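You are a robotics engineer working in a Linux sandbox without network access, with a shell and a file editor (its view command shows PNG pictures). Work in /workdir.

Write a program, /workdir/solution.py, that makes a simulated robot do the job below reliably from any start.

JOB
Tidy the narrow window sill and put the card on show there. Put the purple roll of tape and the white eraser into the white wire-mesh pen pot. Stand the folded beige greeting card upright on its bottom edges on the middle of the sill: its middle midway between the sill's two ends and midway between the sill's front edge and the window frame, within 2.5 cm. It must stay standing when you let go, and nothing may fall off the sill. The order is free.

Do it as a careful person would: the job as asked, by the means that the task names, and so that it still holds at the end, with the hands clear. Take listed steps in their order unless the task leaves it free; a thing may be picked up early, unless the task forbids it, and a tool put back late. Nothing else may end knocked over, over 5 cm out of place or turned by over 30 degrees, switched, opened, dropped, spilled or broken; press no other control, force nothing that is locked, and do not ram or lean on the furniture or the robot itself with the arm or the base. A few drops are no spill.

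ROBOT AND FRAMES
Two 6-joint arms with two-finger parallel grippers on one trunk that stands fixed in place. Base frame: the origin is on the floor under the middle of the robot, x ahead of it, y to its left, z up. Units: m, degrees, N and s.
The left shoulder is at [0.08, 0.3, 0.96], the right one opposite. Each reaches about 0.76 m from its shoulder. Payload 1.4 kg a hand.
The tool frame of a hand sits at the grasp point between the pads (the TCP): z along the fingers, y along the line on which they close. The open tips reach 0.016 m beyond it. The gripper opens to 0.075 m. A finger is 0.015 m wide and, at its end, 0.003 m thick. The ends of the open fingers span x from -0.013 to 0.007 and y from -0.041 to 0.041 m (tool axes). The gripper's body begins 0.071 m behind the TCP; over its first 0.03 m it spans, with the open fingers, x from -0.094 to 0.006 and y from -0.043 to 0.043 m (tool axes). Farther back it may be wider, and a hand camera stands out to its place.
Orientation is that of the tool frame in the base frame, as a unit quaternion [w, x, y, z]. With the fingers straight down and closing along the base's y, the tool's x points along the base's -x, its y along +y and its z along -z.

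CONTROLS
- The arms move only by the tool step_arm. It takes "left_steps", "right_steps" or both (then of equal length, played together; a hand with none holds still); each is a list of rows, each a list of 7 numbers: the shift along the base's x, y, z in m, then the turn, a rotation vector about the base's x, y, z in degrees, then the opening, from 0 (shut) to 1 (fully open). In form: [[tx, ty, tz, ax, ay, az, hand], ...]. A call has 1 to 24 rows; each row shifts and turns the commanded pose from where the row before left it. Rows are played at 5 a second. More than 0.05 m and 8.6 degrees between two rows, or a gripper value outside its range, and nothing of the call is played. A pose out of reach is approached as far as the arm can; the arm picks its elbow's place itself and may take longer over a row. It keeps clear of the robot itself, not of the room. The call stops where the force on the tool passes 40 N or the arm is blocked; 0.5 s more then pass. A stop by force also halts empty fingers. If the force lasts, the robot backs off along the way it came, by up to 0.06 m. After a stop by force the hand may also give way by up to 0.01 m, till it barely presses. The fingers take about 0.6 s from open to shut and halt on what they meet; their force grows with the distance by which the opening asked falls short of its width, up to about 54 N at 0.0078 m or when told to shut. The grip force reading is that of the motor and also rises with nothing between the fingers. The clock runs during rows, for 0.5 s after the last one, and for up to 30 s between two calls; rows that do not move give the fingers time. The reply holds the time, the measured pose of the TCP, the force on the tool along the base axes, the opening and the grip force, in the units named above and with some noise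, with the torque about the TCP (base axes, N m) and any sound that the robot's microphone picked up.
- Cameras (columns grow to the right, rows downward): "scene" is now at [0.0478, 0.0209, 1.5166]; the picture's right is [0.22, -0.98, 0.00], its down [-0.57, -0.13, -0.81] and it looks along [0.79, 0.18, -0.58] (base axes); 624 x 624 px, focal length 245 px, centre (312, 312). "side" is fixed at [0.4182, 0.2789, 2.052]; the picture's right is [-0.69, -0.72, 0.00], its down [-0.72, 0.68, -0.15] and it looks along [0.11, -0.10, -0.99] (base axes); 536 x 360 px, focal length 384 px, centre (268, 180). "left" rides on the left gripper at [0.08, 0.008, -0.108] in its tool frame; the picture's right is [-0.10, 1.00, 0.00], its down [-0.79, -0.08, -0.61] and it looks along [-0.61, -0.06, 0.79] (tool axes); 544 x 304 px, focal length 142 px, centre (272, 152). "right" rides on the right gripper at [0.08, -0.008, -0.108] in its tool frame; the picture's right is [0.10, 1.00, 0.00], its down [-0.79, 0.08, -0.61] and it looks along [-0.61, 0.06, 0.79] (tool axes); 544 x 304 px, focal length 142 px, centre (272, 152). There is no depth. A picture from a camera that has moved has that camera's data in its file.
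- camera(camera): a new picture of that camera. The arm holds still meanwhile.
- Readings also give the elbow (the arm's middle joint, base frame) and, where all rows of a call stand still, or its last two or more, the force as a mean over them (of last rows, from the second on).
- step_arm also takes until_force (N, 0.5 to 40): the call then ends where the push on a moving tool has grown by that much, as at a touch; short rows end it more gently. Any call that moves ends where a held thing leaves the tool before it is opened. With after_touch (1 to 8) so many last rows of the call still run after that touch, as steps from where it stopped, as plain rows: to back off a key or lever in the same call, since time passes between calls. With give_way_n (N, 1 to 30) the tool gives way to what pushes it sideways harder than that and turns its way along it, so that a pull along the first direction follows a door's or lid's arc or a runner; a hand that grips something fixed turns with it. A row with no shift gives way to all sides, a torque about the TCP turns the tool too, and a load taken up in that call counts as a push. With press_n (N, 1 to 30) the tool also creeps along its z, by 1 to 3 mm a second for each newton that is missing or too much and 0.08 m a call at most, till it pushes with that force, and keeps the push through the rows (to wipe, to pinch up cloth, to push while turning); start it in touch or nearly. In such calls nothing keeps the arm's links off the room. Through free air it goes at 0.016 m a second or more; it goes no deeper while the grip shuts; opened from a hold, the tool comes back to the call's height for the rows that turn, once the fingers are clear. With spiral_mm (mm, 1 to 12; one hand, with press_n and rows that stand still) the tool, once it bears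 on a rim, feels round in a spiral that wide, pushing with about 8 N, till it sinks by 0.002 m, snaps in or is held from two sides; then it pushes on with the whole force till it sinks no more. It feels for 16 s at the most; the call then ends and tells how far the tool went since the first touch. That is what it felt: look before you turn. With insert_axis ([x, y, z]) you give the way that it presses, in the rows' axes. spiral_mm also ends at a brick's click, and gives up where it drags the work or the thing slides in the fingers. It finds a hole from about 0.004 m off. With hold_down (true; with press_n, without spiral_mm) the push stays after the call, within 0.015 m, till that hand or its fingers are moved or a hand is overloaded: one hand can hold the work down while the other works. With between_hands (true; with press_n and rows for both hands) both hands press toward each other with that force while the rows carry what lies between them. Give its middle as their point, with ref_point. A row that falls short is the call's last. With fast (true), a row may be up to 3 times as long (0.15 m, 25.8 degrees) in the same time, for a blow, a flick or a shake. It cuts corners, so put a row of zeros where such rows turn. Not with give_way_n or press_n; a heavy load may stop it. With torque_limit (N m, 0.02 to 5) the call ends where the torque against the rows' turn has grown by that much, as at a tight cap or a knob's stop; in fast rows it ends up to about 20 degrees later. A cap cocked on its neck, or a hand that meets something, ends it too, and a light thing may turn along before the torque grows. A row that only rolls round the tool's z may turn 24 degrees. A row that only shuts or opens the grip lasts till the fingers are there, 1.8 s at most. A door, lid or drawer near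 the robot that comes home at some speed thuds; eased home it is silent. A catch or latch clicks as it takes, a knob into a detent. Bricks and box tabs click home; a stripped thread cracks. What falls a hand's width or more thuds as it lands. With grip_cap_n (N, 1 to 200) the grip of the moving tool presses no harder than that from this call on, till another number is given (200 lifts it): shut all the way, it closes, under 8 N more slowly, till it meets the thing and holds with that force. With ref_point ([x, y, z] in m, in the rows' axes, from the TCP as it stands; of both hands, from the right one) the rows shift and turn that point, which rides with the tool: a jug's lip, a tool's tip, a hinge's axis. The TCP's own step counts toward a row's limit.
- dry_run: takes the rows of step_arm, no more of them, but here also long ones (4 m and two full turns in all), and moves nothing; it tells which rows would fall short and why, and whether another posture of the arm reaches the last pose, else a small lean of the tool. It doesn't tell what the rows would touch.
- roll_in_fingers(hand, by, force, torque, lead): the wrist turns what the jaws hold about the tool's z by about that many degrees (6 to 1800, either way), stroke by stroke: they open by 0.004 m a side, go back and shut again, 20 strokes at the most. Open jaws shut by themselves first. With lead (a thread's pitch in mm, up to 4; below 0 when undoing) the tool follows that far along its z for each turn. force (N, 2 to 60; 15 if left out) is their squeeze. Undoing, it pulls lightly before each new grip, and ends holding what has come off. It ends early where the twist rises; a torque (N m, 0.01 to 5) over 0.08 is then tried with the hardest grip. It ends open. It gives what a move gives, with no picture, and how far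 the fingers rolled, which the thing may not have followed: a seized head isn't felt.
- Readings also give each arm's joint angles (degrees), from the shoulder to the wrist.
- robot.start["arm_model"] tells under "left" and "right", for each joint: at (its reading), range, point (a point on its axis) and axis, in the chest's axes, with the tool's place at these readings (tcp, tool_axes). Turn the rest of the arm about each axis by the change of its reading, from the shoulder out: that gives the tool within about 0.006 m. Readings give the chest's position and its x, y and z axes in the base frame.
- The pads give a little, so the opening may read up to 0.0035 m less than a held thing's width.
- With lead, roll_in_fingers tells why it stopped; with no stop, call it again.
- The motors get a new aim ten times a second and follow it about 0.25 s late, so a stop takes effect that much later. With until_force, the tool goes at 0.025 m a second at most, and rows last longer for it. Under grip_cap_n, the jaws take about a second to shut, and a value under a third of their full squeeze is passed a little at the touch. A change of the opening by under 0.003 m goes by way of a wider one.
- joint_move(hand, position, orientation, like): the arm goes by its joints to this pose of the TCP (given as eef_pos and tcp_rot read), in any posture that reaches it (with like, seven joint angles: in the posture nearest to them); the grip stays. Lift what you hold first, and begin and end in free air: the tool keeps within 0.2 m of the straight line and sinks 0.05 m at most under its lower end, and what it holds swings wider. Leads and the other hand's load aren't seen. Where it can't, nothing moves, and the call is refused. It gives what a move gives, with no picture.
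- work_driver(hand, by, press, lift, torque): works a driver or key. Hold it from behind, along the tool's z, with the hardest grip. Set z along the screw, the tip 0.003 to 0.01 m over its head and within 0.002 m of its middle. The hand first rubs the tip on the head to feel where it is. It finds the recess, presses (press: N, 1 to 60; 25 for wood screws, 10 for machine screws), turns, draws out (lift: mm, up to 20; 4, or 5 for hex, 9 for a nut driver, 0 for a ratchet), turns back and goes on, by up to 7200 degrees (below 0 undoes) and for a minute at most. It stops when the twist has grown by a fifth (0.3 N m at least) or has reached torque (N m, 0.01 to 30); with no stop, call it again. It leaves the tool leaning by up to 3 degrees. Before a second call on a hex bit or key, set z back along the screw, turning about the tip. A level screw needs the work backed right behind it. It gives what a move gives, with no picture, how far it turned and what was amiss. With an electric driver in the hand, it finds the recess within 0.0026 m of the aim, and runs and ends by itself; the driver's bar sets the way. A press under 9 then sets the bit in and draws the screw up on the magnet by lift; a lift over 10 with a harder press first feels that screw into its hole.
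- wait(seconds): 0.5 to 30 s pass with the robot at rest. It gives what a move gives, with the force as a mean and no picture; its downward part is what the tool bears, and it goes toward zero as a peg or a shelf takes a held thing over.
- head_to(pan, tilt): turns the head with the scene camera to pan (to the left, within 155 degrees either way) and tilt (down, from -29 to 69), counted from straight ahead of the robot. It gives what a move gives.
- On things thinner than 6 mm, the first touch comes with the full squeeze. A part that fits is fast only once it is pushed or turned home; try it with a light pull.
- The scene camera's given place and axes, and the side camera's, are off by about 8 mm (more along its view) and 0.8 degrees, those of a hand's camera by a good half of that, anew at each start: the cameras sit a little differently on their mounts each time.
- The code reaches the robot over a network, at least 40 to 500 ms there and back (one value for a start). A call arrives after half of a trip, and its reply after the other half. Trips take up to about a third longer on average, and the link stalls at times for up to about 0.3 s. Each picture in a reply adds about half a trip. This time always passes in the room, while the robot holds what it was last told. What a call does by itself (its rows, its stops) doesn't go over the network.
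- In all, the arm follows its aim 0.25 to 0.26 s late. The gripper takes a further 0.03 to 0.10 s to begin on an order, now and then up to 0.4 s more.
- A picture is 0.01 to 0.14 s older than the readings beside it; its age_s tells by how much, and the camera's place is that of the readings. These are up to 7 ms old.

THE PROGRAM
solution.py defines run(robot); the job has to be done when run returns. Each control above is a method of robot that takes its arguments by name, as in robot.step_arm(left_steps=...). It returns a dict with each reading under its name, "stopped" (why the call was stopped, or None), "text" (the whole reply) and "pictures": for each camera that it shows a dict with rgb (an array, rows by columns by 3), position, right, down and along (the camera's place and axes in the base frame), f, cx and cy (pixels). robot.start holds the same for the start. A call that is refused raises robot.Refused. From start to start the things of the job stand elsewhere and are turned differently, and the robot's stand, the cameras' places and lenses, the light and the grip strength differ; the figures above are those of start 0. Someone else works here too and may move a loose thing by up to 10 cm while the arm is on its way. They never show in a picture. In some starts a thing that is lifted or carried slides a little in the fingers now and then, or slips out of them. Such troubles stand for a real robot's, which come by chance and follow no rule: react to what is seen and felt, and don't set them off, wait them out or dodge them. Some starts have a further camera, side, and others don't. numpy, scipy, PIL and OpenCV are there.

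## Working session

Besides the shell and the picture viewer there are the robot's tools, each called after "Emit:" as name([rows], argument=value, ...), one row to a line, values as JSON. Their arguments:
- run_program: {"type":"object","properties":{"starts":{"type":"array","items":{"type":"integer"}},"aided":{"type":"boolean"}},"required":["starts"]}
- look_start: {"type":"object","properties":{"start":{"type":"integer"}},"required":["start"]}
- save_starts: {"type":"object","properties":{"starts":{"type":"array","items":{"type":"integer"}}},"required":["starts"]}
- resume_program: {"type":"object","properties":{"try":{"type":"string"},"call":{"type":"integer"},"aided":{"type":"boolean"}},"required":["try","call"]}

Start 0 reads:
clock: 0.0
left_eef_pos: [0.3977, 0.2995, 0.8861]
left_tcp_rot: [0.002, 0.005, 1.0, 0.003]
left_force: [-1.0, -0.2, -0.2]
left_torque: [-0.02, -0.01, -0.01]
left_grip_width: 0.0749
left_grasp_force: 0.1
left_joint angles: [0.3, 26.6, 0.0, 93.1, 60.0, 90.3, -0.3]
left_elbow: [0.198, 0.2991, 1.196]
right_eef_pos: [0.3969, -0.2999, 0.8846]
right_tcp_rot: [0.001, -0.004, 1.0, -0.004]
right_force: [0.4, 0.2, -0.4]
right_torque: [0.0, -0.04, 0.02]
right_grip_width: 0.0749
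right_grasp_force: 0.1
right_joint angles: [0.2, 26.7, 0.0, 93.4, 59.9, 90.4, -0.2]
right_elbow: [0.199, -0.2991, 1.196]
chest position: [0.0, -0.0002, 0.9602]
chest axes: [[1.0, 0.0, 0.0], [0.0, 1.0, 0.0], [0.0, 0.0, 1.0]]
head pan, tilt: [12.6, 35.8]
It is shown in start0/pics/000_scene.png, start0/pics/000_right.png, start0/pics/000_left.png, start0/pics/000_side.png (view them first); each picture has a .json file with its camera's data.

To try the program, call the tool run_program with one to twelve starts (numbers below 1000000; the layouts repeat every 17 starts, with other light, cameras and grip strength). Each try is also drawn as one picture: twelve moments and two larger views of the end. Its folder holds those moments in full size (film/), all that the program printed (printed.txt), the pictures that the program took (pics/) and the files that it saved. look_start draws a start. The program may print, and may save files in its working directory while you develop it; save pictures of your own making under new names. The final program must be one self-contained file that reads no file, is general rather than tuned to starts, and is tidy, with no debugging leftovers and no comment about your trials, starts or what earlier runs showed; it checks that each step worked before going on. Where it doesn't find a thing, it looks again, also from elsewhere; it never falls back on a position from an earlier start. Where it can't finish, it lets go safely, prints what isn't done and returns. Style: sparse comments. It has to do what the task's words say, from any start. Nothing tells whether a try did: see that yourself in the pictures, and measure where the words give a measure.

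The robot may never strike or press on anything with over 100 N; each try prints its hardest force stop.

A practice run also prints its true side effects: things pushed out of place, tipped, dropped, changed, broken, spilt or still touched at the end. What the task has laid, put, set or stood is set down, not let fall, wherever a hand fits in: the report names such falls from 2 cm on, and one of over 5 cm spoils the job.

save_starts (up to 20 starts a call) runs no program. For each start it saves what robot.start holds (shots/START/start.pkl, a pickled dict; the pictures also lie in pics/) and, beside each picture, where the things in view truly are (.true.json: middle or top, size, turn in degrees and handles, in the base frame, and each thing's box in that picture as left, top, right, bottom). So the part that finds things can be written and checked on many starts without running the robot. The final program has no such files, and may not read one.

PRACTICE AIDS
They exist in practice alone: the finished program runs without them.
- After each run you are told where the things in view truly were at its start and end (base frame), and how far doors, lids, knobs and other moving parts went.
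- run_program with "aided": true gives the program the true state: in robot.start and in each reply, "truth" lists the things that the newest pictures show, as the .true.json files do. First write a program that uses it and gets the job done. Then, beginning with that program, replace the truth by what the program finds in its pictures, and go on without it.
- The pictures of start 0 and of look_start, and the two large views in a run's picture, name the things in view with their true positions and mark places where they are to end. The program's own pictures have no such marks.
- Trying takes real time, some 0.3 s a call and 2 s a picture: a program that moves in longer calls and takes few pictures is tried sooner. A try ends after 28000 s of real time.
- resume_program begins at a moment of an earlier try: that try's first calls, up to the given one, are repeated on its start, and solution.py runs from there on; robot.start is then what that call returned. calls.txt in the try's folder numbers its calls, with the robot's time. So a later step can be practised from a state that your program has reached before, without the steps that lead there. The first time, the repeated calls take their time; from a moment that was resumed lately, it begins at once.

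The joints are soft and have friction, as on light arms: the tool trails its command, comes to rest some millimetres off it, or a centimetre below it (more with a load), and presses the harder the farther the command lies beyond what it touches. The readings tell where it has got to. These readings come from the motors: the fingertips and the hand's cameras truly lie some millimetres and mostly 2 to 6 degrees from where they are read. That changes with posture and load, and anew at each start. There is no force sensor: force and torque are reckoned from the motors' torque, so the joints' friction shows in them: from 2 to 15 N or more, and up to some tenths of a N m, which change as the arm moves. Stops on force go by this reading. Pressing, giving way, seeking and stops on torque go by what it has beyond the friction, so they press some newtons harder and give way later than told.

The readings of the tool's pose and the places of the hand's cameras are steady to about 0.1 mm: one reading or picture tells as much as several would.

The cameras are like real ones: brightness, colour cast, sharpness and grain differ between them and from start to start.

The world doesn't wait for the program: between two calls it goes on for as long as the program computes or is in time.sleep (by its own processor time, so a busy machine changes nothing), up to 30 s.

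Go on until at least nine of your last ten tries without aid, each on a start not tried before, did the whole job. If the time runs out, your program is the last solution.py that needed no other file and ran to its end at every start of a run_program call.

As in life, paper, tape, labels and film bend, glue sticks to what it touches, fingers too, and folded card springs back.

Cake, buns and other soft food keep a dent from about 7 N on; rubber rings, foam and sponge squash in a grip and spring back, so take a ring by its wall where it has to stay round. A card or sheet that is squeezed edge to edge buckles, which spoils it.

```bash
cd /workdir; ls -laR . | head -50; cat start0/pics/*.json; nproc; python3 -V; pip list 2>/dev/null
```

```text
.:
total 16
drwxr-xr-x  4 agent agent 4096 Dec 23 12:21 .
drwxr-xr-x 22 root  root  4096 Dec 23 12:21 ..
drwxr-xr-x  2 agent agent 4096 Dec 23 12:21 pics
drwxr-xr-x  3 agent agent 4096 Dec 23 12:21 start0

./pics:
total 8
drwxr-xr-x 2 agent agent 4096 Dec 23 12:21 .
drwxr-xr-x 4 agent agent 4096 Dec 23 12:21 ..

./start0:
total 12
drwxr-xr-x 3 agent agent 4096 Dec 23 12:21 .
drwxr-xr-x 4 agent agent 4096 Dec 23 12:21 ..
drwxr-xr-x 2 agent agent 4096 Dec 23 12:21 pics

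./start0/pics:
total 1204
drwxr-xr-x 2 agent agent   4096 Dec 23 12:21 .
drwxr-xr-x 3 agent agent   4096 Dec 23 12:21 ..
-rw-r--r-- 1 agent agent    199 Jan  1  1970 000_left.json
-rw-r--r-- 1 agent agent 202087 Jan  1  1970 000_left.png
-rw-r--r-- 1 agent agent    199 Jan  1  1970 000_right.json
-rw-r--r-- 1 agent agent 238762 Jan  1  1970 000_right.png
-rw-r--r-- 1 agent agent    197 Jan  1  1970 000_scene.json
-rw-r--r-- 1 agent agent 451226 Jan  1  1970 000_scene.png
-rw-r--r-- 1 agent agent    198 Jan  1  1970 000_side.json
-rw-r--r-- 1 agent agent 304095 Jan  1  1970 000_side.png
{"position": [0.3166, 0.3077, 0.9925], "right": [0.1074, 0.9942, 0.0062], "down": [0.7842, -0.0885, 0.6142], "along": [0.6111, -0.0611, -0.7892], "f": 142.4, "cx": 272.0, "cy": 152.0, "age_s": 0.036}{"position": [0.3176, -0.3086, 0.9925], "right": [-0.1048, 0.9945, -0.007], "down": [0.7858, 0.0871, 0.6122], "along": [0.6095, 0.0587, -0.7906], "f": 142.4, "cx": 272.0, "cy": 152.0, "age_s": 0.024}{"position": [0.0478, 0.0209, 1.5166], "right": [0.218, -0.9759, 0.0], "down": [-0.5704, -0.1274, -0.8114], "along": [0.7919, 0.1769, -0.5845], "f": 244.9, "cx": 312.0, "cy": 312.0, "age_s": 0.053}{"position": [0.4182, 0.2789, 2.052], "right": [-0.6893, -0.7245, 0.0], "down": [-0.7162, 0.6814, -0.1512], "along": [0.1095, -0.1042, -0.9885], "f": 384.0, "cx": 268.0, "cy": 180.0, "age_s": 0.034}2
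Python 3.13.15
```

View /workdir/start0/pics/000_scene.png

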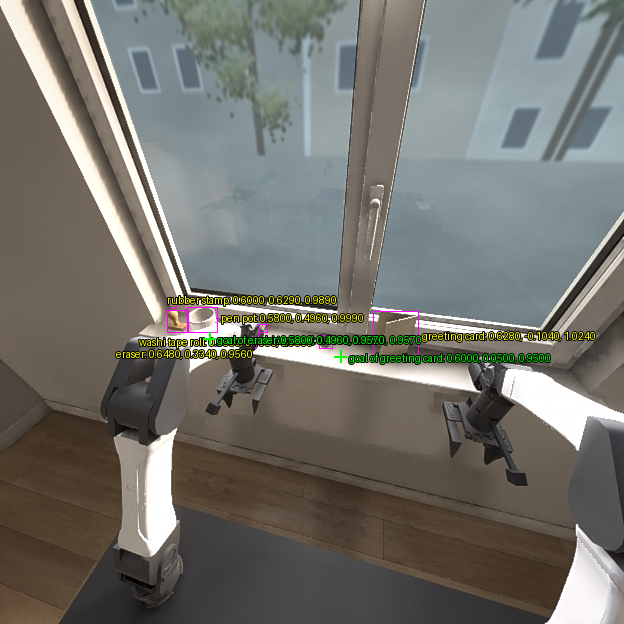

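View /workdir/start0/pics/000_right.png

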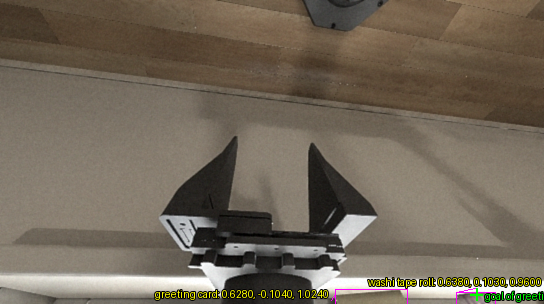

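View /workdir/start0/pics/000_left.png

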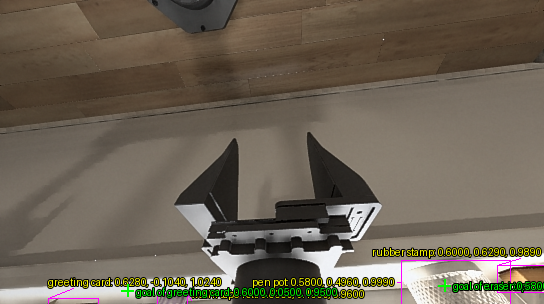

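View /workdir/start0/pics/000_side.png

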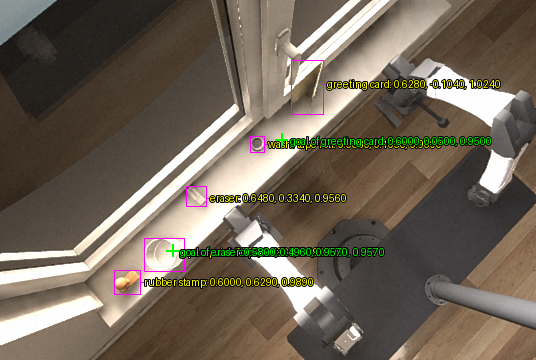

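Emit:
save_starts(starts=[0,1,2,3,4,5,6,7,8,9,10,11,12,13,14,15,16])

```text
shots/0: start.pkl, pics/000_scene.true.json, pics/000_right.true.json, pics/000_left.true.json, pics/000_side.true.json
shots/1: start.pkl, pics/000_scene.true.json, pics/000_right.true.json, pics/000_left.true.json, pics/000_side.true.json
shots/2: start.pkl, pics/000_scene.true.json, pics/000_right.true.json, pics/000_left.true.json, pics/000_side.true.json
shots/3: start.pkl, pics/000_scene.true.json, pics/000_right.true.json, pics/000_left.true.json, pics/000_side.true.json
shots/4: start.pkl, pics/000_scene.true.json, pics/000_right.true.json, pics/000_left.true.json, pics/000_side.true.json
shots/5: start.pkl, pics/000_scene.true.json, pics/000_right.true.json, pics/000_left.true.json, pics/000_side.true.json
shots/6: start.pkl, pics/000_scene.true.json, pics/000_right.true.json, pics/000_left.true.json, pics/000_side.true.json
shots/7: start.pkl, pics/000_scene.true.json, pics/000_right.true.json, pics/000_left.true.json, pics/000_side.true.json
shots/8: start.pkl, pics/000_scene.true.json, pics/000_right.true.json, pics/000_left.true.json, pics/000_side.true.json
shots/9: start.pkl, pics/000_scene.true.json, pics/000_right.true.json, pics/000_left.true.json, pics/000_side.true.json
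shots/10: start.pkl, pics/000_scene.true.json, pics/000_right.true.json, pics/000_left.true.json, pics/000_side.true.json
shots/11: start.pkl, pics/000_scene.true.json, pics/000_right.true.json, pics/000_left.true.json, pics/000_side.true.json
shots/12: start.pkl, pics/000_scene.true.json, pics/000_right.true.json, pics/000_left.true.json, pics/000_side.true.json
shots/13: start.pkl, pics/000_scene.true.json, pics/000_right.true.json, pics/000_left.true.json, pics/000_side.true.json
shots/14: start.pkl, pics/000_scene.true.json, pics/000_right.true.json, pics/000_left.true.json, pics/000_side.true.json
shots/15: start.pkl, pics/000_scene.true.json, pics/000_right.true.json, pics/000_left.true.json, pics/000_side.true.json
shots/16: start.pkl, pics/000_scene.true.json, pics/000_right.true.json, pics/000_left.true.json, pics/000_side.true.json
```

```bash
cd /workdir; ls -R shots/0; cat shots/0/pics/000_scene.true.json; echo; python3 -c "
import pickle,numpy as np
s=pickle.load(open('shots/0/start.pkl','rb'))
for k,v in s.items():
    if k=='pictures':
        for c,p in v.items(): print(c,{a:(b.shape if a=='rgb' else b) for a,b in p.items()})
    else: print(k,repr(v))
import scipy,cv2,PIL; print(np.__version__,scipy.__version__,cv2.__version__,PIL.__version__)
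"; python3 -c "import matplotlib; print(matplotlib.__version__)"; python3 -c "import torch"; python3 -c "import sklearn"; python3 -c "import numba"; which gcc g++ cc; free -g
```

```text
shots/0:
pics
start.pkl

shots/0/pics:
000_left.json
000_left.png
000_left.true.json
000_right.json
000_right.png
000_right.true.json
000_scene.json
000_scene.png
000_scene.true.json
000_side.json
000_side.png
000_side.true.json
{"time_s": 0.0, "things": [{"name": "washi tape roll", "centre": [0.638, 0.103, 0.96], "size": [0.042, 0.042, 0.02], "yaw": 34.0, "tilt": 0, "foot_top_z": [0.95, 0.97], "box": [319, 335, 332, 348]}, {"name": "pen pot", "centre": [0.58, 0.496, 0.999], "size": [0.08, 0.08, 0.098], "yaw": 178.0, "tilt": 0, "foot_top_z": [0.95, 1.048], "box": [187, 307, 217, 332]}, {"name": "eraser", "centre": [0.648, 0.334, 0.956], "size": [0.062, 0.022, 0.012], "yaw": -178.0, "tilt": 0, "foot_top_z": [0.95, 0.962], "box": [259, 324, 267, 332]}, {"name": "greeting card", "centre": [0.628, -0.104, 1.024], "size": [0.105, 0.056, 0.148], "yaw": 90.0, "tilt": 0, "foot_top_z": [0.95, 1.098], "handles": [[0.656, -0.104, 1.09]], "box": [373, 311, 418, 360]}, {"name": "window sill", "top": [0.6, 0.05, 0.95], "size": [1.388, 0.115], "yaw": -90.0}, {"name": "rubber stamp", "centre": [0.6, 0.629, 0.989], "size": [0.062, 0.031, 0.078], "yaw": 90.0, "tilt": 0, "foot_top_z": [0.95, 1.028], "handles": [[0.6, 0.629, 1.011]], "box": [167, 310, 188, 332]}]}
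stopped None
text 'clock: 0.0\nleft_eef_pos: [0.3977, 0.2995, 0.8861]\nleft_tcp_rot: [0.002, 0.005, 1.0, 0.003]\nleft_force: [-1.0, -0.2, -0.2]\nleft_torque: [-0.02, -0.01, -0.01]\nleft_grip_width: 0.0749\nleft_grasp_force: 0.1\nleft_joint angles: [0.3, 26.6, 0.0, 93.1, 60.0, 90.3, -0.3]\nleft_elbow: [0.198, 0.2991, 1.196]\nright_eef_pos: [0.3969, -0.2999, 0.8846]\nright_tcp_rot: [0.001, -0.004, 1.0, -0.004]\nright_force: [0.4, 0.2, -0.4]\nright_torque: [0.0, -0.04, 0.02]\nright_grip_width: 0.0749\nright_grasp_force: 0.1\nright_joint angles: [0.2, 26.7, 0.0, 93.4, 59.9, 90.4, -0.2]\nright_elbow: [0.199, -0.2991, 1.196]\nchest position: [0.0, -0.0002, 0.9602]\nchest axes: [[1.0, 0.0, 0.0], [0.0, 1.0, 0.0], [0.0, 0.0, 1.0]]\nhead pan, tilt: [12.6, 35.8]'
clock 0.0
left_eef_pos [0.3977, 0.2995, 0.8861]
left_tcp_rot [0.002, 0.005, 1.0, 0.003]
left_force [-1.0, -0.2, -0.2]
left_torque [-0.02, -0.01, -0.01]
left_grip_width 0.0749
left_grasp_force 0.1
left_joint angles [0.3, 26.6, 0.0, 93.1, 60.0, 90.3, -0.3]
left_elbow [0.198, 0.2991, 1.196]
right_eef_pos [0.3969, -0.2999, 0.8846]
right_tcp_rot [0.001, -0.004, 1.0, -0.004]
right_force [0.4, 0.2, -0.4]
right_torque [0.0, -0.04, 0.02]
right_grip_width 0.0749
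right_grasp_force 0.1
right_joint angles [0.2, 26.7, 0.0, 93.4, 59.9, 90.4, -0.2]
right_elbow [0.199, -0.2991, 1.196]
chest position [0.0, -0.0002, 0.9602]
chest axes [[1.0, 0.0, 0.0], [0.0, 1.0, 0.0], [0.0, 0.0, 1.0]]
head pan, tilt [12.6, 35.8]
scene {'position': array([0.0478, 0.0209, 1.5166]), 'right': array([ 0.218 , -0.9759,  0.    ]), 'down': array([-0.5704, -0.1274, -0.8114]), 'along': array([ 0.7919,  0.1769, -0.5845]), 'f': 244.9, 'cx': 312.0, 'cy': 312.0, 'age_s': 0.053, 'rgb': (624, 624, 3)}
right {'position': array([ 0.3176, -0.3086,  0.9925]), 'right': array([-0.1048,  0.9945, -0.007 ]), 'down': array([0.7858, 0.0871, 0.6122]), 'along': array([ 0.6095,  0.0587, -0.7906]), 'f': 142.4, 'cx': 272.0, 'cy': 152.0, 'age_s': 0.024, 'rgb': (304, 544, 3)}
left {'position': array([0.3166, 0.3077, 0.9925]), 'right': array([0.1074, 0.9942, 0.0062]), 'down': array([ 0.7842, -0.0885,  0.6142]), 'along': array([ 0.6111, -0.0611, -0.7892]), 'f': 142.4, 'cx': 272.0, 'cy': 152.0, 'age_s': 0.036, 'rgb': (304, 544, 3)}
side {'position': array([0.4182, 0.2789, 2.052 ]), 'right': array([-0.6893, -0.7245,  0.    ]), 'down': array([-0.7162,  0.6814, -0.1512]), 'along': array([ 0.1095, -0.1042, -0.9885]), 'f': 384.0, 'cx': 268.0, 'cy': 180.0, 'age_s': 0.034, 'rgb': (360, 536, 3)}
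arm_model {'left': {'at': [0.29, 26.64, 0.0, 93.12, 60.02, 90.33, -0.28], 'range': [[-148.0, 173.0], [-88.0, 118.0], [0.0, 0.0], [2.0, 175.0], [-88.0, 88.0], [2.0, 178.0], [-118.0, 118.0]], 'point': [[0.06, 0.3, -0.0409], [0.08, 0.2999, 0.0], [0.08, 0.2999, 0.0], [0.1984, 0.2993, 0.236], [0.4408, 0.298, 0.1665], [0.4806, 0.2979, 0.0926], [0.4412, 0.2983, 0.0572]], 'axis': [[0.0, 0.0, -1.0], [0.0051, 1.0, 0.0], [0.0, 0.0, 0.0], [0.0051, 1.0, 0.0], [0.0051, 1.0, 0.0], [1.0, -0.0051, 0.0039], [-0.0039, -0.0057, 1.0]], 'slides': [False, False, False, False, False, False, False], 'tcp': [0.3978, 0.2995, -0.074], 'tool_axes': [[-0.9999, 0.01, -0.0038], [0.0099, 0.9999, 0.0058], [0.0039, 0.0057, -1.0]]}, 'right': {'at': [0.24, 26.68, 0.0, 93.37, 59.88, 90.4, -0.18], 'range': [[-148.0, 173.0], [-88.0, 118.0], [0.0, 0.0], [2.0, 175.0], [-88.0, 88.0], [2.0, 178.0], [-118.0, 118.0]], 'point': [[0.06, -0.3, -0.0409], [0.08, -0.2999, 0.0], [0.08, -0.2999, 0.0], [0.1985, -0.2994, 0.2359], [0.4406, -0.2984, 0.1651], [0.4802, -0.2982, 0.0912], [0.4408, -0.2986, 0.0558]], 'axis': [[0.0, 0.0, 1.0], [-0.0042, 1.0, 0.0], [0.0, 0.0, 0.0], [-0.0042, 1.0, 0.0], [-0.0042, 1.0, 0.0], [-1.0, -0.0042, -0.0013], [0.0013, -0.0071, -1.0]], 'slides': [False, False, False, False, False, False, False], 'tcp': [0.3969, -0.2999, -0.0752], 'tool_axes': [[-1.0, -0.0073, -0.0012], [-0.0073, 0.9999, -0.0071], [0.0013, -0.0071, -1.0]]}}
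2.3.5 1.16.1 4.12.0 12.3.0
               total        used        free      shared  buff/cache   available
Mem:               3           0           3           0           0           3
Swap:              0           0           0Traceback (most recent call last):
  File "<string>", line 1, in <module>
    import matplotlib; print(matplotlib.__version__)
    ^^^^^^^^^^^^^^^^^
ModuleNotFoundError: No module named 'matplotlib'
Traceback (most recent call last):
  File "<string>", line 1, in <module>
    import torch
ModuleNotFoundError: No module named 'torch'
Traceback (most recent call last):
  File "<string>", line 1, in <module>
    import sklearn
ModuleNotFoundError: No module named 'sklearn'
Traceback (most recent call last):
  File "<string>", line 1, in <module>
    import numba
ModuleNotFoundError: No module named 'numba'
which: no gcc in (/usr/local/sbin:/usr/local/bin:/usr/sbin:/usr/bin:/sbin:/bin)
which: no g++ in (/usr/local/sbin:/usr/local/bin:/usr/sbin:/usr/bin:/sbin:/bin)
which: no cc in (/usr/local/sbin:/usr/local/bin:/usr/sbin:/usr/bin:/sbin:/bin)
```

```bash
cd /workdir; cat > summ.py <<'E'
import pickle,json,glob,sys,numpy as np
for i in map(int,sys.argv[1:]):
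    s=pickle.load(open(f'shots/{i}/start.pkl','rb'))
    T={}
    for f in glob.glob(f'shots/{i}/pics/*.true.json'):
        for t in json.load(open(f))['things']: T[t['name']]=t
    sc=s['pictures']['scene']
    print('==',i,'head',s['head pan, tilt'],'cam',sc['position'],sc['f'],sc['rgb'].shape,'L',s['left_eef_pos'],s['pictures']['left']['f'],s['pictures']['left']['rgb'].shape,'chest',s['chest position'],list(s['pictures']))
    for n in sorted(T):
        t=T[n]
        print('   ',n,t.get('centre',t.get('top')),t['size'],t['yaw'],t.get('tilt'),t.get('handles',''))
E
python3 summ.py $(seq 0 16)
```

```text
== 0 head [12.6, 35.8] cam [0.0478 0.0209 1.5166] 244.9 (624, 624, 3) L [0.3977, 0.2995, 0.8861] 142.4 (304, 544, 3) chest [0.0, -0.0002, 0.9602] ['scene', 'right', 'left', 'side']
    eraser [0.648, 0.334, 0.956] [0.062, 0.022, 0.012] -178.0 0 
    greeting card [0.628, -0.104, 1.024] [0.105, 0.056, 0.148] 90.0 0 [[0.656, -0.104, 1.09]]
    pen pot [0.58, 0.496, 0.999] [0.08, 0.08, 0.098] 178.0 0 
    rubber stamp [0.6, 0.629, 0.989] [0.062, 0.031, 0.078] 90.0 0 [[0.6, 0.629, 1.011]]
    washi tape roll [0.638, 0.103, 0.96] [0.042, 0.042, 0.02] 34.0 0 
    window sill [0.6, 0.05, 0.95] [1.388, 0.115] -90.0 None 
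== 1 head [8.5, 45.3] cam [0.0415 0.013  1.5012] 322.2 (624, 624, 3) L [0.3057, 0.3007, 0.8845] 142.4 (304, 544, 3) chest [0.0, -0.0002, 0.96] ['scene', 'right', 'left', 'side']
    eraser [0.574, 0.187, 0.956] [0.062, 0.022, 0.012] -118.0 0 
    greeting card [0.518, -0.148, 1.024] [0.105, 0.056, 0.148] 90.0 0 [[0.546, -0.148, 1.09]]
    pen pot [0.572, 0.345, 0.999] [0.08, 0.08, 0.098] -133.0 0 
    rubber stamp [0.55, 0.488, 0.989] [0.062, 0.031, 0.078] 90.0 0 [[0.55, 0.488, 1.011]]
    washi tape roll [0.594, 0.036, 0.96] [0.042, 0.042, 0.02] 81.0 0 
    window sill [0.55, 0.05, 0.95] [1.388, 0.115] -90.0 None 
== 2 head [4.1, 53.9] cam [0.0333 0.0057 1.4886] 287.3 (624, 624, 3) L [0.3057, 0.2997, 0.8846] 142.4 (304, 544, 3) chest [0.0, 0.0001, 0.96] ['scene', 'right', 'left', 'side']
    eraser [0.579, 0.135, 0.956] [0.062, 0.022, 0.012] -18.0 0 
    greeting card [0.562, -0.241, 1.024] [0.105, 0.056, 0.148] 90.0 0 [[0.59, -0.241, 1.09]]
    pen pot [0.559, 0.389, 0.999] [0.08, 0.08, 0.098] 174.0 0 
    rubber stamp [0.55, 0.501, 0.989] [0.062, 0.031, 0.078] 90.0 0 [[0.55, 0.501, 1.011]]
    washi tape roll [0.574, 0.05, 0.96] [0.042, 0.042, 0.02] -12.0 0 
    window sill [0.55, 0.05, 0.95] [1.388, 0.115] -90.0 None 
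== 3 head [7.4, 47.9] cam [0.0392 0.0112 1.4973] 248.9 (624, 624, 3) L [0.3054, 0.3001, 0.8853] 142.4 (304, 544, 3) chest [-0.0, 0.0, 0.96] ['scene', 'right', 'left', 'side']
    eraser [0.594, 0.217, 0.956] [0.062, 0.022, 0.012] 139.0 0 
    greeting card [0.567, -0.171, 1.024] [0.105, 0.056, 0.148] 90.0 0 [[0.595, -0.171, 1.09]]
    pen pot [0.591, 0.338, 0.999] [0.08, 0.08, 0.098] -22.0 0 
    rubber stamp [0.55, 0.509, 0.989] [0.062, 0.031, 0.078] 90.0 0 [[0.55, 0.509, 1.011]]
    washi tape roll [0.559, 0.003, 0.96] [0.042, 0.042, 0.02] -5.0 0 
    window sill [0.55, 0.05, 0.95] [1.388, 0.115] -90.0 None 
== 4 head [-5.8, 54.7] cam [ 0.0321 -0.0079  1.4875] 253.2 (624, 624, 3) L [0.3052, 0.2983, 0.8852] 142.4 (304, 544, 3) chest [-0.0, -0.0001, 0.9601] ['scene', 'right', 'left', 'side']
    eraser [0.51, 0.074, 0.956] [0.062, 0.022, 0.012] -173.0 0 
    greeting card [0.521, -0.26, 1.024] [0.105, 0.056, 0.148] 90.0 0 [[0.549, -0.26, 1.09]]
    pen pot [0.484, 0.235, 0.999] [0.08, 0.08, 0.098] -176.0 0 
    rubber stamp [0.5, 0.36, 0.989] [0.062, 0.031, 0.078] 90.0 0 [[0.5, 0.36, 1.011]]
    washi tape roll [0.498, -0.022, 0.96] [0.042, 0.042, 0.02] -74.0 0 
    window sill [0.5, 0.0, 0.95] [1.388, 0.115] -90.0 None 
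== 5 head [21.7, 36.4] cam [0.0429 0.0354 1.5155] 277.4 (624, 624, 3) L [0.3024, 0.3021, 0.8904] 142.4 (304, 544, 3) chest [-0.0001, 0.0, 0.9601] ['scene', 'right', 'left', 'side']
    eraser [0.607, 0.306, 0.956] [0.062, 0.022, 0.012] 124.0 0 
    greeting card [0.532, 0.022, 1.024] [0.105, 0.056, 0.148] 90.0 0 [[0.56, 0.022, 1.09]]
    pen pot [0.563, 0.511, 0.999] [0.08, 0.08, 0.098] -165.0 0 
    rubber stamp [0.55, 0.661, 0.989] [0.062, 0.031, 0.078] 90.0 0 [[0.55, 0.661, 1.011]]
    washi tape roll [0.542, 0.166, 0.96] [0.042, 0.042, 0.02] -50.0 0 
    window sill [0.55, 0.1, 0.95] [1.388, 0.115] -90.0 None 
== 6 head [7.2, 49.0] cam [0.0381 0.0106 1.4956] 273.3 (624, 624, 3) L [0.3055, 0.3023, 0.8845] 142.4 (304, 544, 3) chest [-0.0, -0.0001, 0.96] ['scene', 'right', 'left', 'side']
    eraser [0.533, 0.249, 0.956] [0.062, 0.022, 0.012] -176.0 0 
    greeting card [0.568, -0.159, 1.024] [0.105, 0.056, 0.148] 90.0 0 [[0.596, -0.159, 1.09]]
    pen pot [0.594, 0.352, 0.999] [0.08, 0.08, 0.098] 137.0 0 
    rubber stamp [0.55, 0.544, 0.989] [0.062, 0.031, 0.078] 90.0 0 [[0.55, 0.544, 1.011]]
    washi tape roll [0.614, 0.164, 0.96] [0.042, 0.042, 0.02] 105.0 0 
    window sill [0.55, 0.0, 0.95] [1.388, 0.115] -90.0 None 
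== 7 head [6.7, 47.9] cam [0.0394 0.0101 1.4973] 279.4 (624, 624, 3) L [0.3027, 0.3, 0.8895] 142.4 (304, 544, 3) chest [-0.0, 0.0, 0.96] ['scene', 'right', 'left', 'side']
    eraser [0.541, 0.257, 0.956] [0.062, 0.022, 0.012] -88.0 0 
    greeting card [0.489, -0.215, 1.024] [0.105, 0.056, 0.148] 90.0 0 [[0.517, -0.215, 1.09]]
    pen pot [0.53, 0.408, 0.999] [0.08, 0.08, 0.098] 2.0 0 
    rubber stamp [0.5, 0.597, 0.989] [0.062, 0.031, 0.078] 90.0 0 [[0.5, 0.597, 1.011]]
    washi tape roll [0.489, 0.203, 0.96] [0.042, 0.042, 0.02] 114.0 0 
    window sill [0.5, 0.05, 0.95] [1.388, 0.115] -90.0 None 
== 8 head [10.0, 51.4] cam [0.0351 0.0144 1.4922] 254.1 (624, 624, 3) L [0.3983, 0.3013, 0.8853] 142.4 (304, 544, 3) chest [-0.0001, -0.0001, 0.96] ['scene', 'right', 'left', 'side']
    eraser [0.607, 0.261, 0.956] [0.062, 0.022, 0.012] -66.0 0 
    greeting card [0.59, -0.134, 1.024] [0.105, 0.056, 0.148] 90.0 0 [[0.618, -0.134, 1.09]]
    pen pot [0.626, 0.535, 0.999] [0.08, 0.08, 0.098] -33.0 0 
    rubber stamp [0.6, 0.691, 0.989] [0.062, 0.031, 0.078] 90.0 0 [[0.6, 0.691, 1.011]]
    washi tape roll [0.571, 0.18, 0.96] [0.042, 0.042, 0.02] 81.0 0 
    window sill [0.6, 0.1, 0.95] [1.388, 0.115] -90.0 None 
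== 9 head [9.2, 38.5] cam [0.047  0.015  1.5121] 256.2 (624, 624, 3) L [0.3075, 0.3001, 0.8854] 142.4 (304, 544, 3) chest [-0.0001, -0.0, 0.9602] ['scene', 'right', 'left', 'side']
    eraser [0.576, 0.312, 0.956] [0.062, 0.022, 0.012] 120.0 0 
    greeting card [0.533, -0.13, 1.024] [0.105, 0.056, 0.148] 90.0 0 [[0.561, -0.13, 1.09]]
    pen pot [0.586, 0.399, 0.999] [0.08, 0.08, 0.098] 177.0 0 
    rubber stamp [0.55, 0.616, 0.989] [0.062, 0.031, 0.078] 90.0 0 [[0.55, 0.616, 1.011]]
    washi tape roll [0.608, 0.226, 0.96] [0.042, 0.042, 0.02] -130.0 0 
    window sill [0.55, 0.05, 0.95] [1.388, 0.115] -90.0 None 
== 10 head [14.1, 49.0] cam [0.0362 0.0206 1.4955] 250.0 (624, 624, 3) L [0.3031, 0.3004, 0.888] 142.4 (304, 544, 3) chest [-0.0, 0.0, 0.96] ['scene', 'right', 'left', 'side']
    eraser [0.478, 0.43, 0.956] [0.062, 0.022, 0.012] -119.0 0 
    greeting card [0.468, -0.108, 1.024] [0.105, 0.056, 0.148] 90.0 0 [[0.496, -0.108, 1.09]]
    pen pot [0.497, 0.529, 0.999] [0.08, 0.08, 0.098] -153.0 0 
    washi tape roll [0.498, 0.217, 0.96] [0.042, 0.042, 0.02] -152.0 0 
    window sill [0.5, 0.1, 0.95] [1.388, 0.115] -90.0 None 
== 11 head [16.2, 36.9] cam [0.0456 0.0266 1.5147] 262.0 (624, 624, 3) L [0.3952, 0.3028, 0.8888] 142.4 (304, 544, 3) chest [0.0001, -0.0, 0.96] ['scene', 'right', 'left', 'side']
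    eraser [0.579, 0.185, 0.956] [0.062, 0.022, 0.012] -165.0 0 
    greeting card [0.572, -0.074, 1.024] [0.105, 0.056, 0.148] 90.0 0 [[0.6, -0.074, 1.09]]
    pen pot [0.625, 0.383, 0.999] [0.08, 0.08, 0.098] 80.0 0 
    rubber stamp [0.6, 0.505, 0.989] [0.062, 0.031, 0.078] 90.0 0 [[0.6, 0.505, 1.011]]
    washi tape roll [0.659, 0.058, 0.96] [0.042, 0.042, 0.02] 74.0 0 
    window sill [0.6, 0.05, 0.95] [1.388, 0.115] -90.0 None 
== 12 head [2.7, 43.4] cam [0.044  0.0042 1.5041] 236.2 (624, 624, 3) L [0.3073, 0.2998, 0.8855] 142.4 (304, 544, 3) chest [-0.0001, 0.0001, 0.96] ['scene', 'right', 'left', 'side']
    eraser [0.536, 0.243, 0.956] [0.062, 0.022, 0.012] -118.0 0 
    greeting card [0.571, -0.141, 1.024] [0.105, 0.056, 0.148] 90.0 0 [[0.599, -0.141, 1.09]]
    pen pot [0.576, 0.35, 0.999] [0.08, 0.08, 0.098] -127.0 0 
    rubber stamp [0.55, 0.542, 0.989] [0.062, 0.031, 0.078] 90.0 0 [[0.55, 0.542, 1.011]]
    washi tape roll [0.52, 0.108, 0.96] [0.042, 0.042, 0.02] -155.0 0 
    window sill [0.55, 0.0, 0.95] [1.388, 0.115] -90.0 None 
== 13 head [5.7, 44.8] cam [0.0425 0.0087 1.502 ] 243.5 (624, 624, 3) L [0.3063, 0.3, 0.8847] 142.4 (304, 544, 3) chest [0.0002, 0.0001, 0.9601] ['scene', 'right', 'left', 'side']
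    eraser [0.574, 0.206, 0.956] [0.062, 0.022, 0.012] -166.0 0 
    greeting card [0.559, -0.224, 1.024] [0.105, 0.056, 0.148] 90.0 0 [[0.587, -0.224, 1.09]]
    pen pot [0.557, 0.383, 0.999] [0.08, 0.08, 0.098] -67.0 0 
    rubber stamp [0.55, 0.548, 0.989] [0.062, 0.031, 0.078] 90.0 0 [[0.55, 0.548, 1.011]]
    washi tape roll [0.571, 0.143, 0.96] [0.042, 0.042, 0.02] -92.0 0 
    window sill [0.55, 0.05, 0.95] [1.388, 0.115] -90.0 None 
== 14 head [-6.2, 37.0] cam [ 0.0487 -0.0104  1.5145] 305.7 (624, 624, 3) L [0.3083, 0.299, 0.8847] 142.4 (304, 544, 3) chest [0.0, 0.0, 0.9598] ['scene', 'right', 'left', 'side']
    eraser [0.557, 0.038, 0.956] [0.062, 0.022, 0.012] 115.0 0 
    greeting card [0.519, -0.473, 1.024] [0.105, 0.056, 0.148] 90.0 0 [[0.547, -0.473, 1.09]]
    pen pot [0.562, 0.223, 0.999] [0.08, 0.08, 0.098] -64.0 0 
    rubber stamp [0.55, 0.343, 0.989] [0.062, 0.031, 0.078] 90.0 0 [[0.55, 0.343, 1.011]]
    washi tape roll [0.582, -0.123, 0.96] [0.042, 0.042, 0.02] -23.0 0 
    window sill [0.55, 0.0, 0.95] [1.388, 0.115] -90.0 None 
== 15 head [13.8, 48.4] cam [0.0369 0.0203 1.4964] 316.4 (624, 624, 3) L [0.3056, 0.3001, 0.8847] 142.4 (304, 544, 3) chest [0.0001, 0.0001, 0.9599] ['scene', 'right', 'left', 'side']
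    eraser [0.503, 0.221, 0.956] [0.062, 0.022, 0.012] -94.0 0 
    greeting card [0.566, -0.14, 1.024] [0.105, 0.056, 0.148] 90.0 0 [[0.594, -0.14, 1.09]]
    pen pot [0.529, 0.435, 0.999] [0.08, 0.08, 0.098] -35.0 0 
    rubber stamp [0.55, 0.535, 0.989] [0.062, 0.031, 0.078] 90.0 0 [[0.55, 0.535, 1.011]]
    washi tape roll [0.606, 0.146, 0.96] [0.042, 0.042, 0.02] -79.0 0 
    window sill [0.55, 0.0, 0.95] [1.388, 0.115] -90.0 None 
== 16 head [8.1, 49.5] cam [0.0374 0.0118 1.4948] 272.9 (624, 624, 3) L [0.3973, 0.3002, 0.8851] 142.4 (304, 544, 3) chest [-0.0001, 0.0001, 0.9601] ['scene', 'right', 'left', 'side']
    eraser [0.602, 0.285, 0.956] [0.062, 0.022, 0.012] 101.0 0 
    greeting card [0.603, -0.078, 1.024] [0.105, 0.056, 0.148] 90.0 0 [[0.631, -0.078, 1.09]]
    pen pot [0.581, 0.432, 0.999] [0.08, 0.08, 0.098] 35.0 0 
    rubber stamp [0.6, 0.554, 0.989] [0.062, 0.031, 0.078] 90.0 0 [[0.6, 0.554, 1.011]]
    washi tape roll [0.575, 0.085, 0.96] [0.042, 0.042, 0.02] -127.0 0 
    window sill [0.6, 0.1, 0.95] [1.388, 0.115] -90.0 None 
```

```bash
cd /workdir; mkdir -p v; cat > mont.py <<'E'
import sys,cv2,numpy as np
def mont(files,cols,out,scale=1.0,labels=None):
    ims=[cv2.imread(f) if isinstance(f,str) else f for f in files]
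    ims=[cv2.resize(i,None,fx=scale,fy=scale,interpolation=cv2.INTER_CUBIC if scale>1 else cv2.INTER_AREA) for i in ims]
    h=max(i.shape[0] for i in ims);w=max(i.shape[1] for i in ims)
    rows=(len(ims)+cols-1)//cols
    M=np.zeros((rows*h,cols*w,3),np.uint8)
    for k,i in enumerate(ims):
        if labels: cv2.putText(i,str(labels[k]),(4,16),0,0.5,(0,255,255),1)
        M[k//cols*h:k//cols*h+i.shape[0],k%cols*w:k%cols*w+i.shape[1]]=i
    cv2.imwrite(out,M)
if __name__=='__main__':
    mont(sys.argv[4:],int(sys.argv[2]),sys.argv[1],float(sys.argv[3]),[f[-26:] for f in sys.argv[4:]])
E
python3 mont.py v/a.png 3 1 shots/{0,1,2,3,4,5}/pics/000_scene.png
python3 mont.py v/b.png 3 1 shots/{0,1,2,3,4,5,6,7,8}/pics/000_side.png
python3 mont.py v/c.png 3 1 shots/{6,7,10,12,14,15}/pics/000_scene.png
```

```text
(no output)
```

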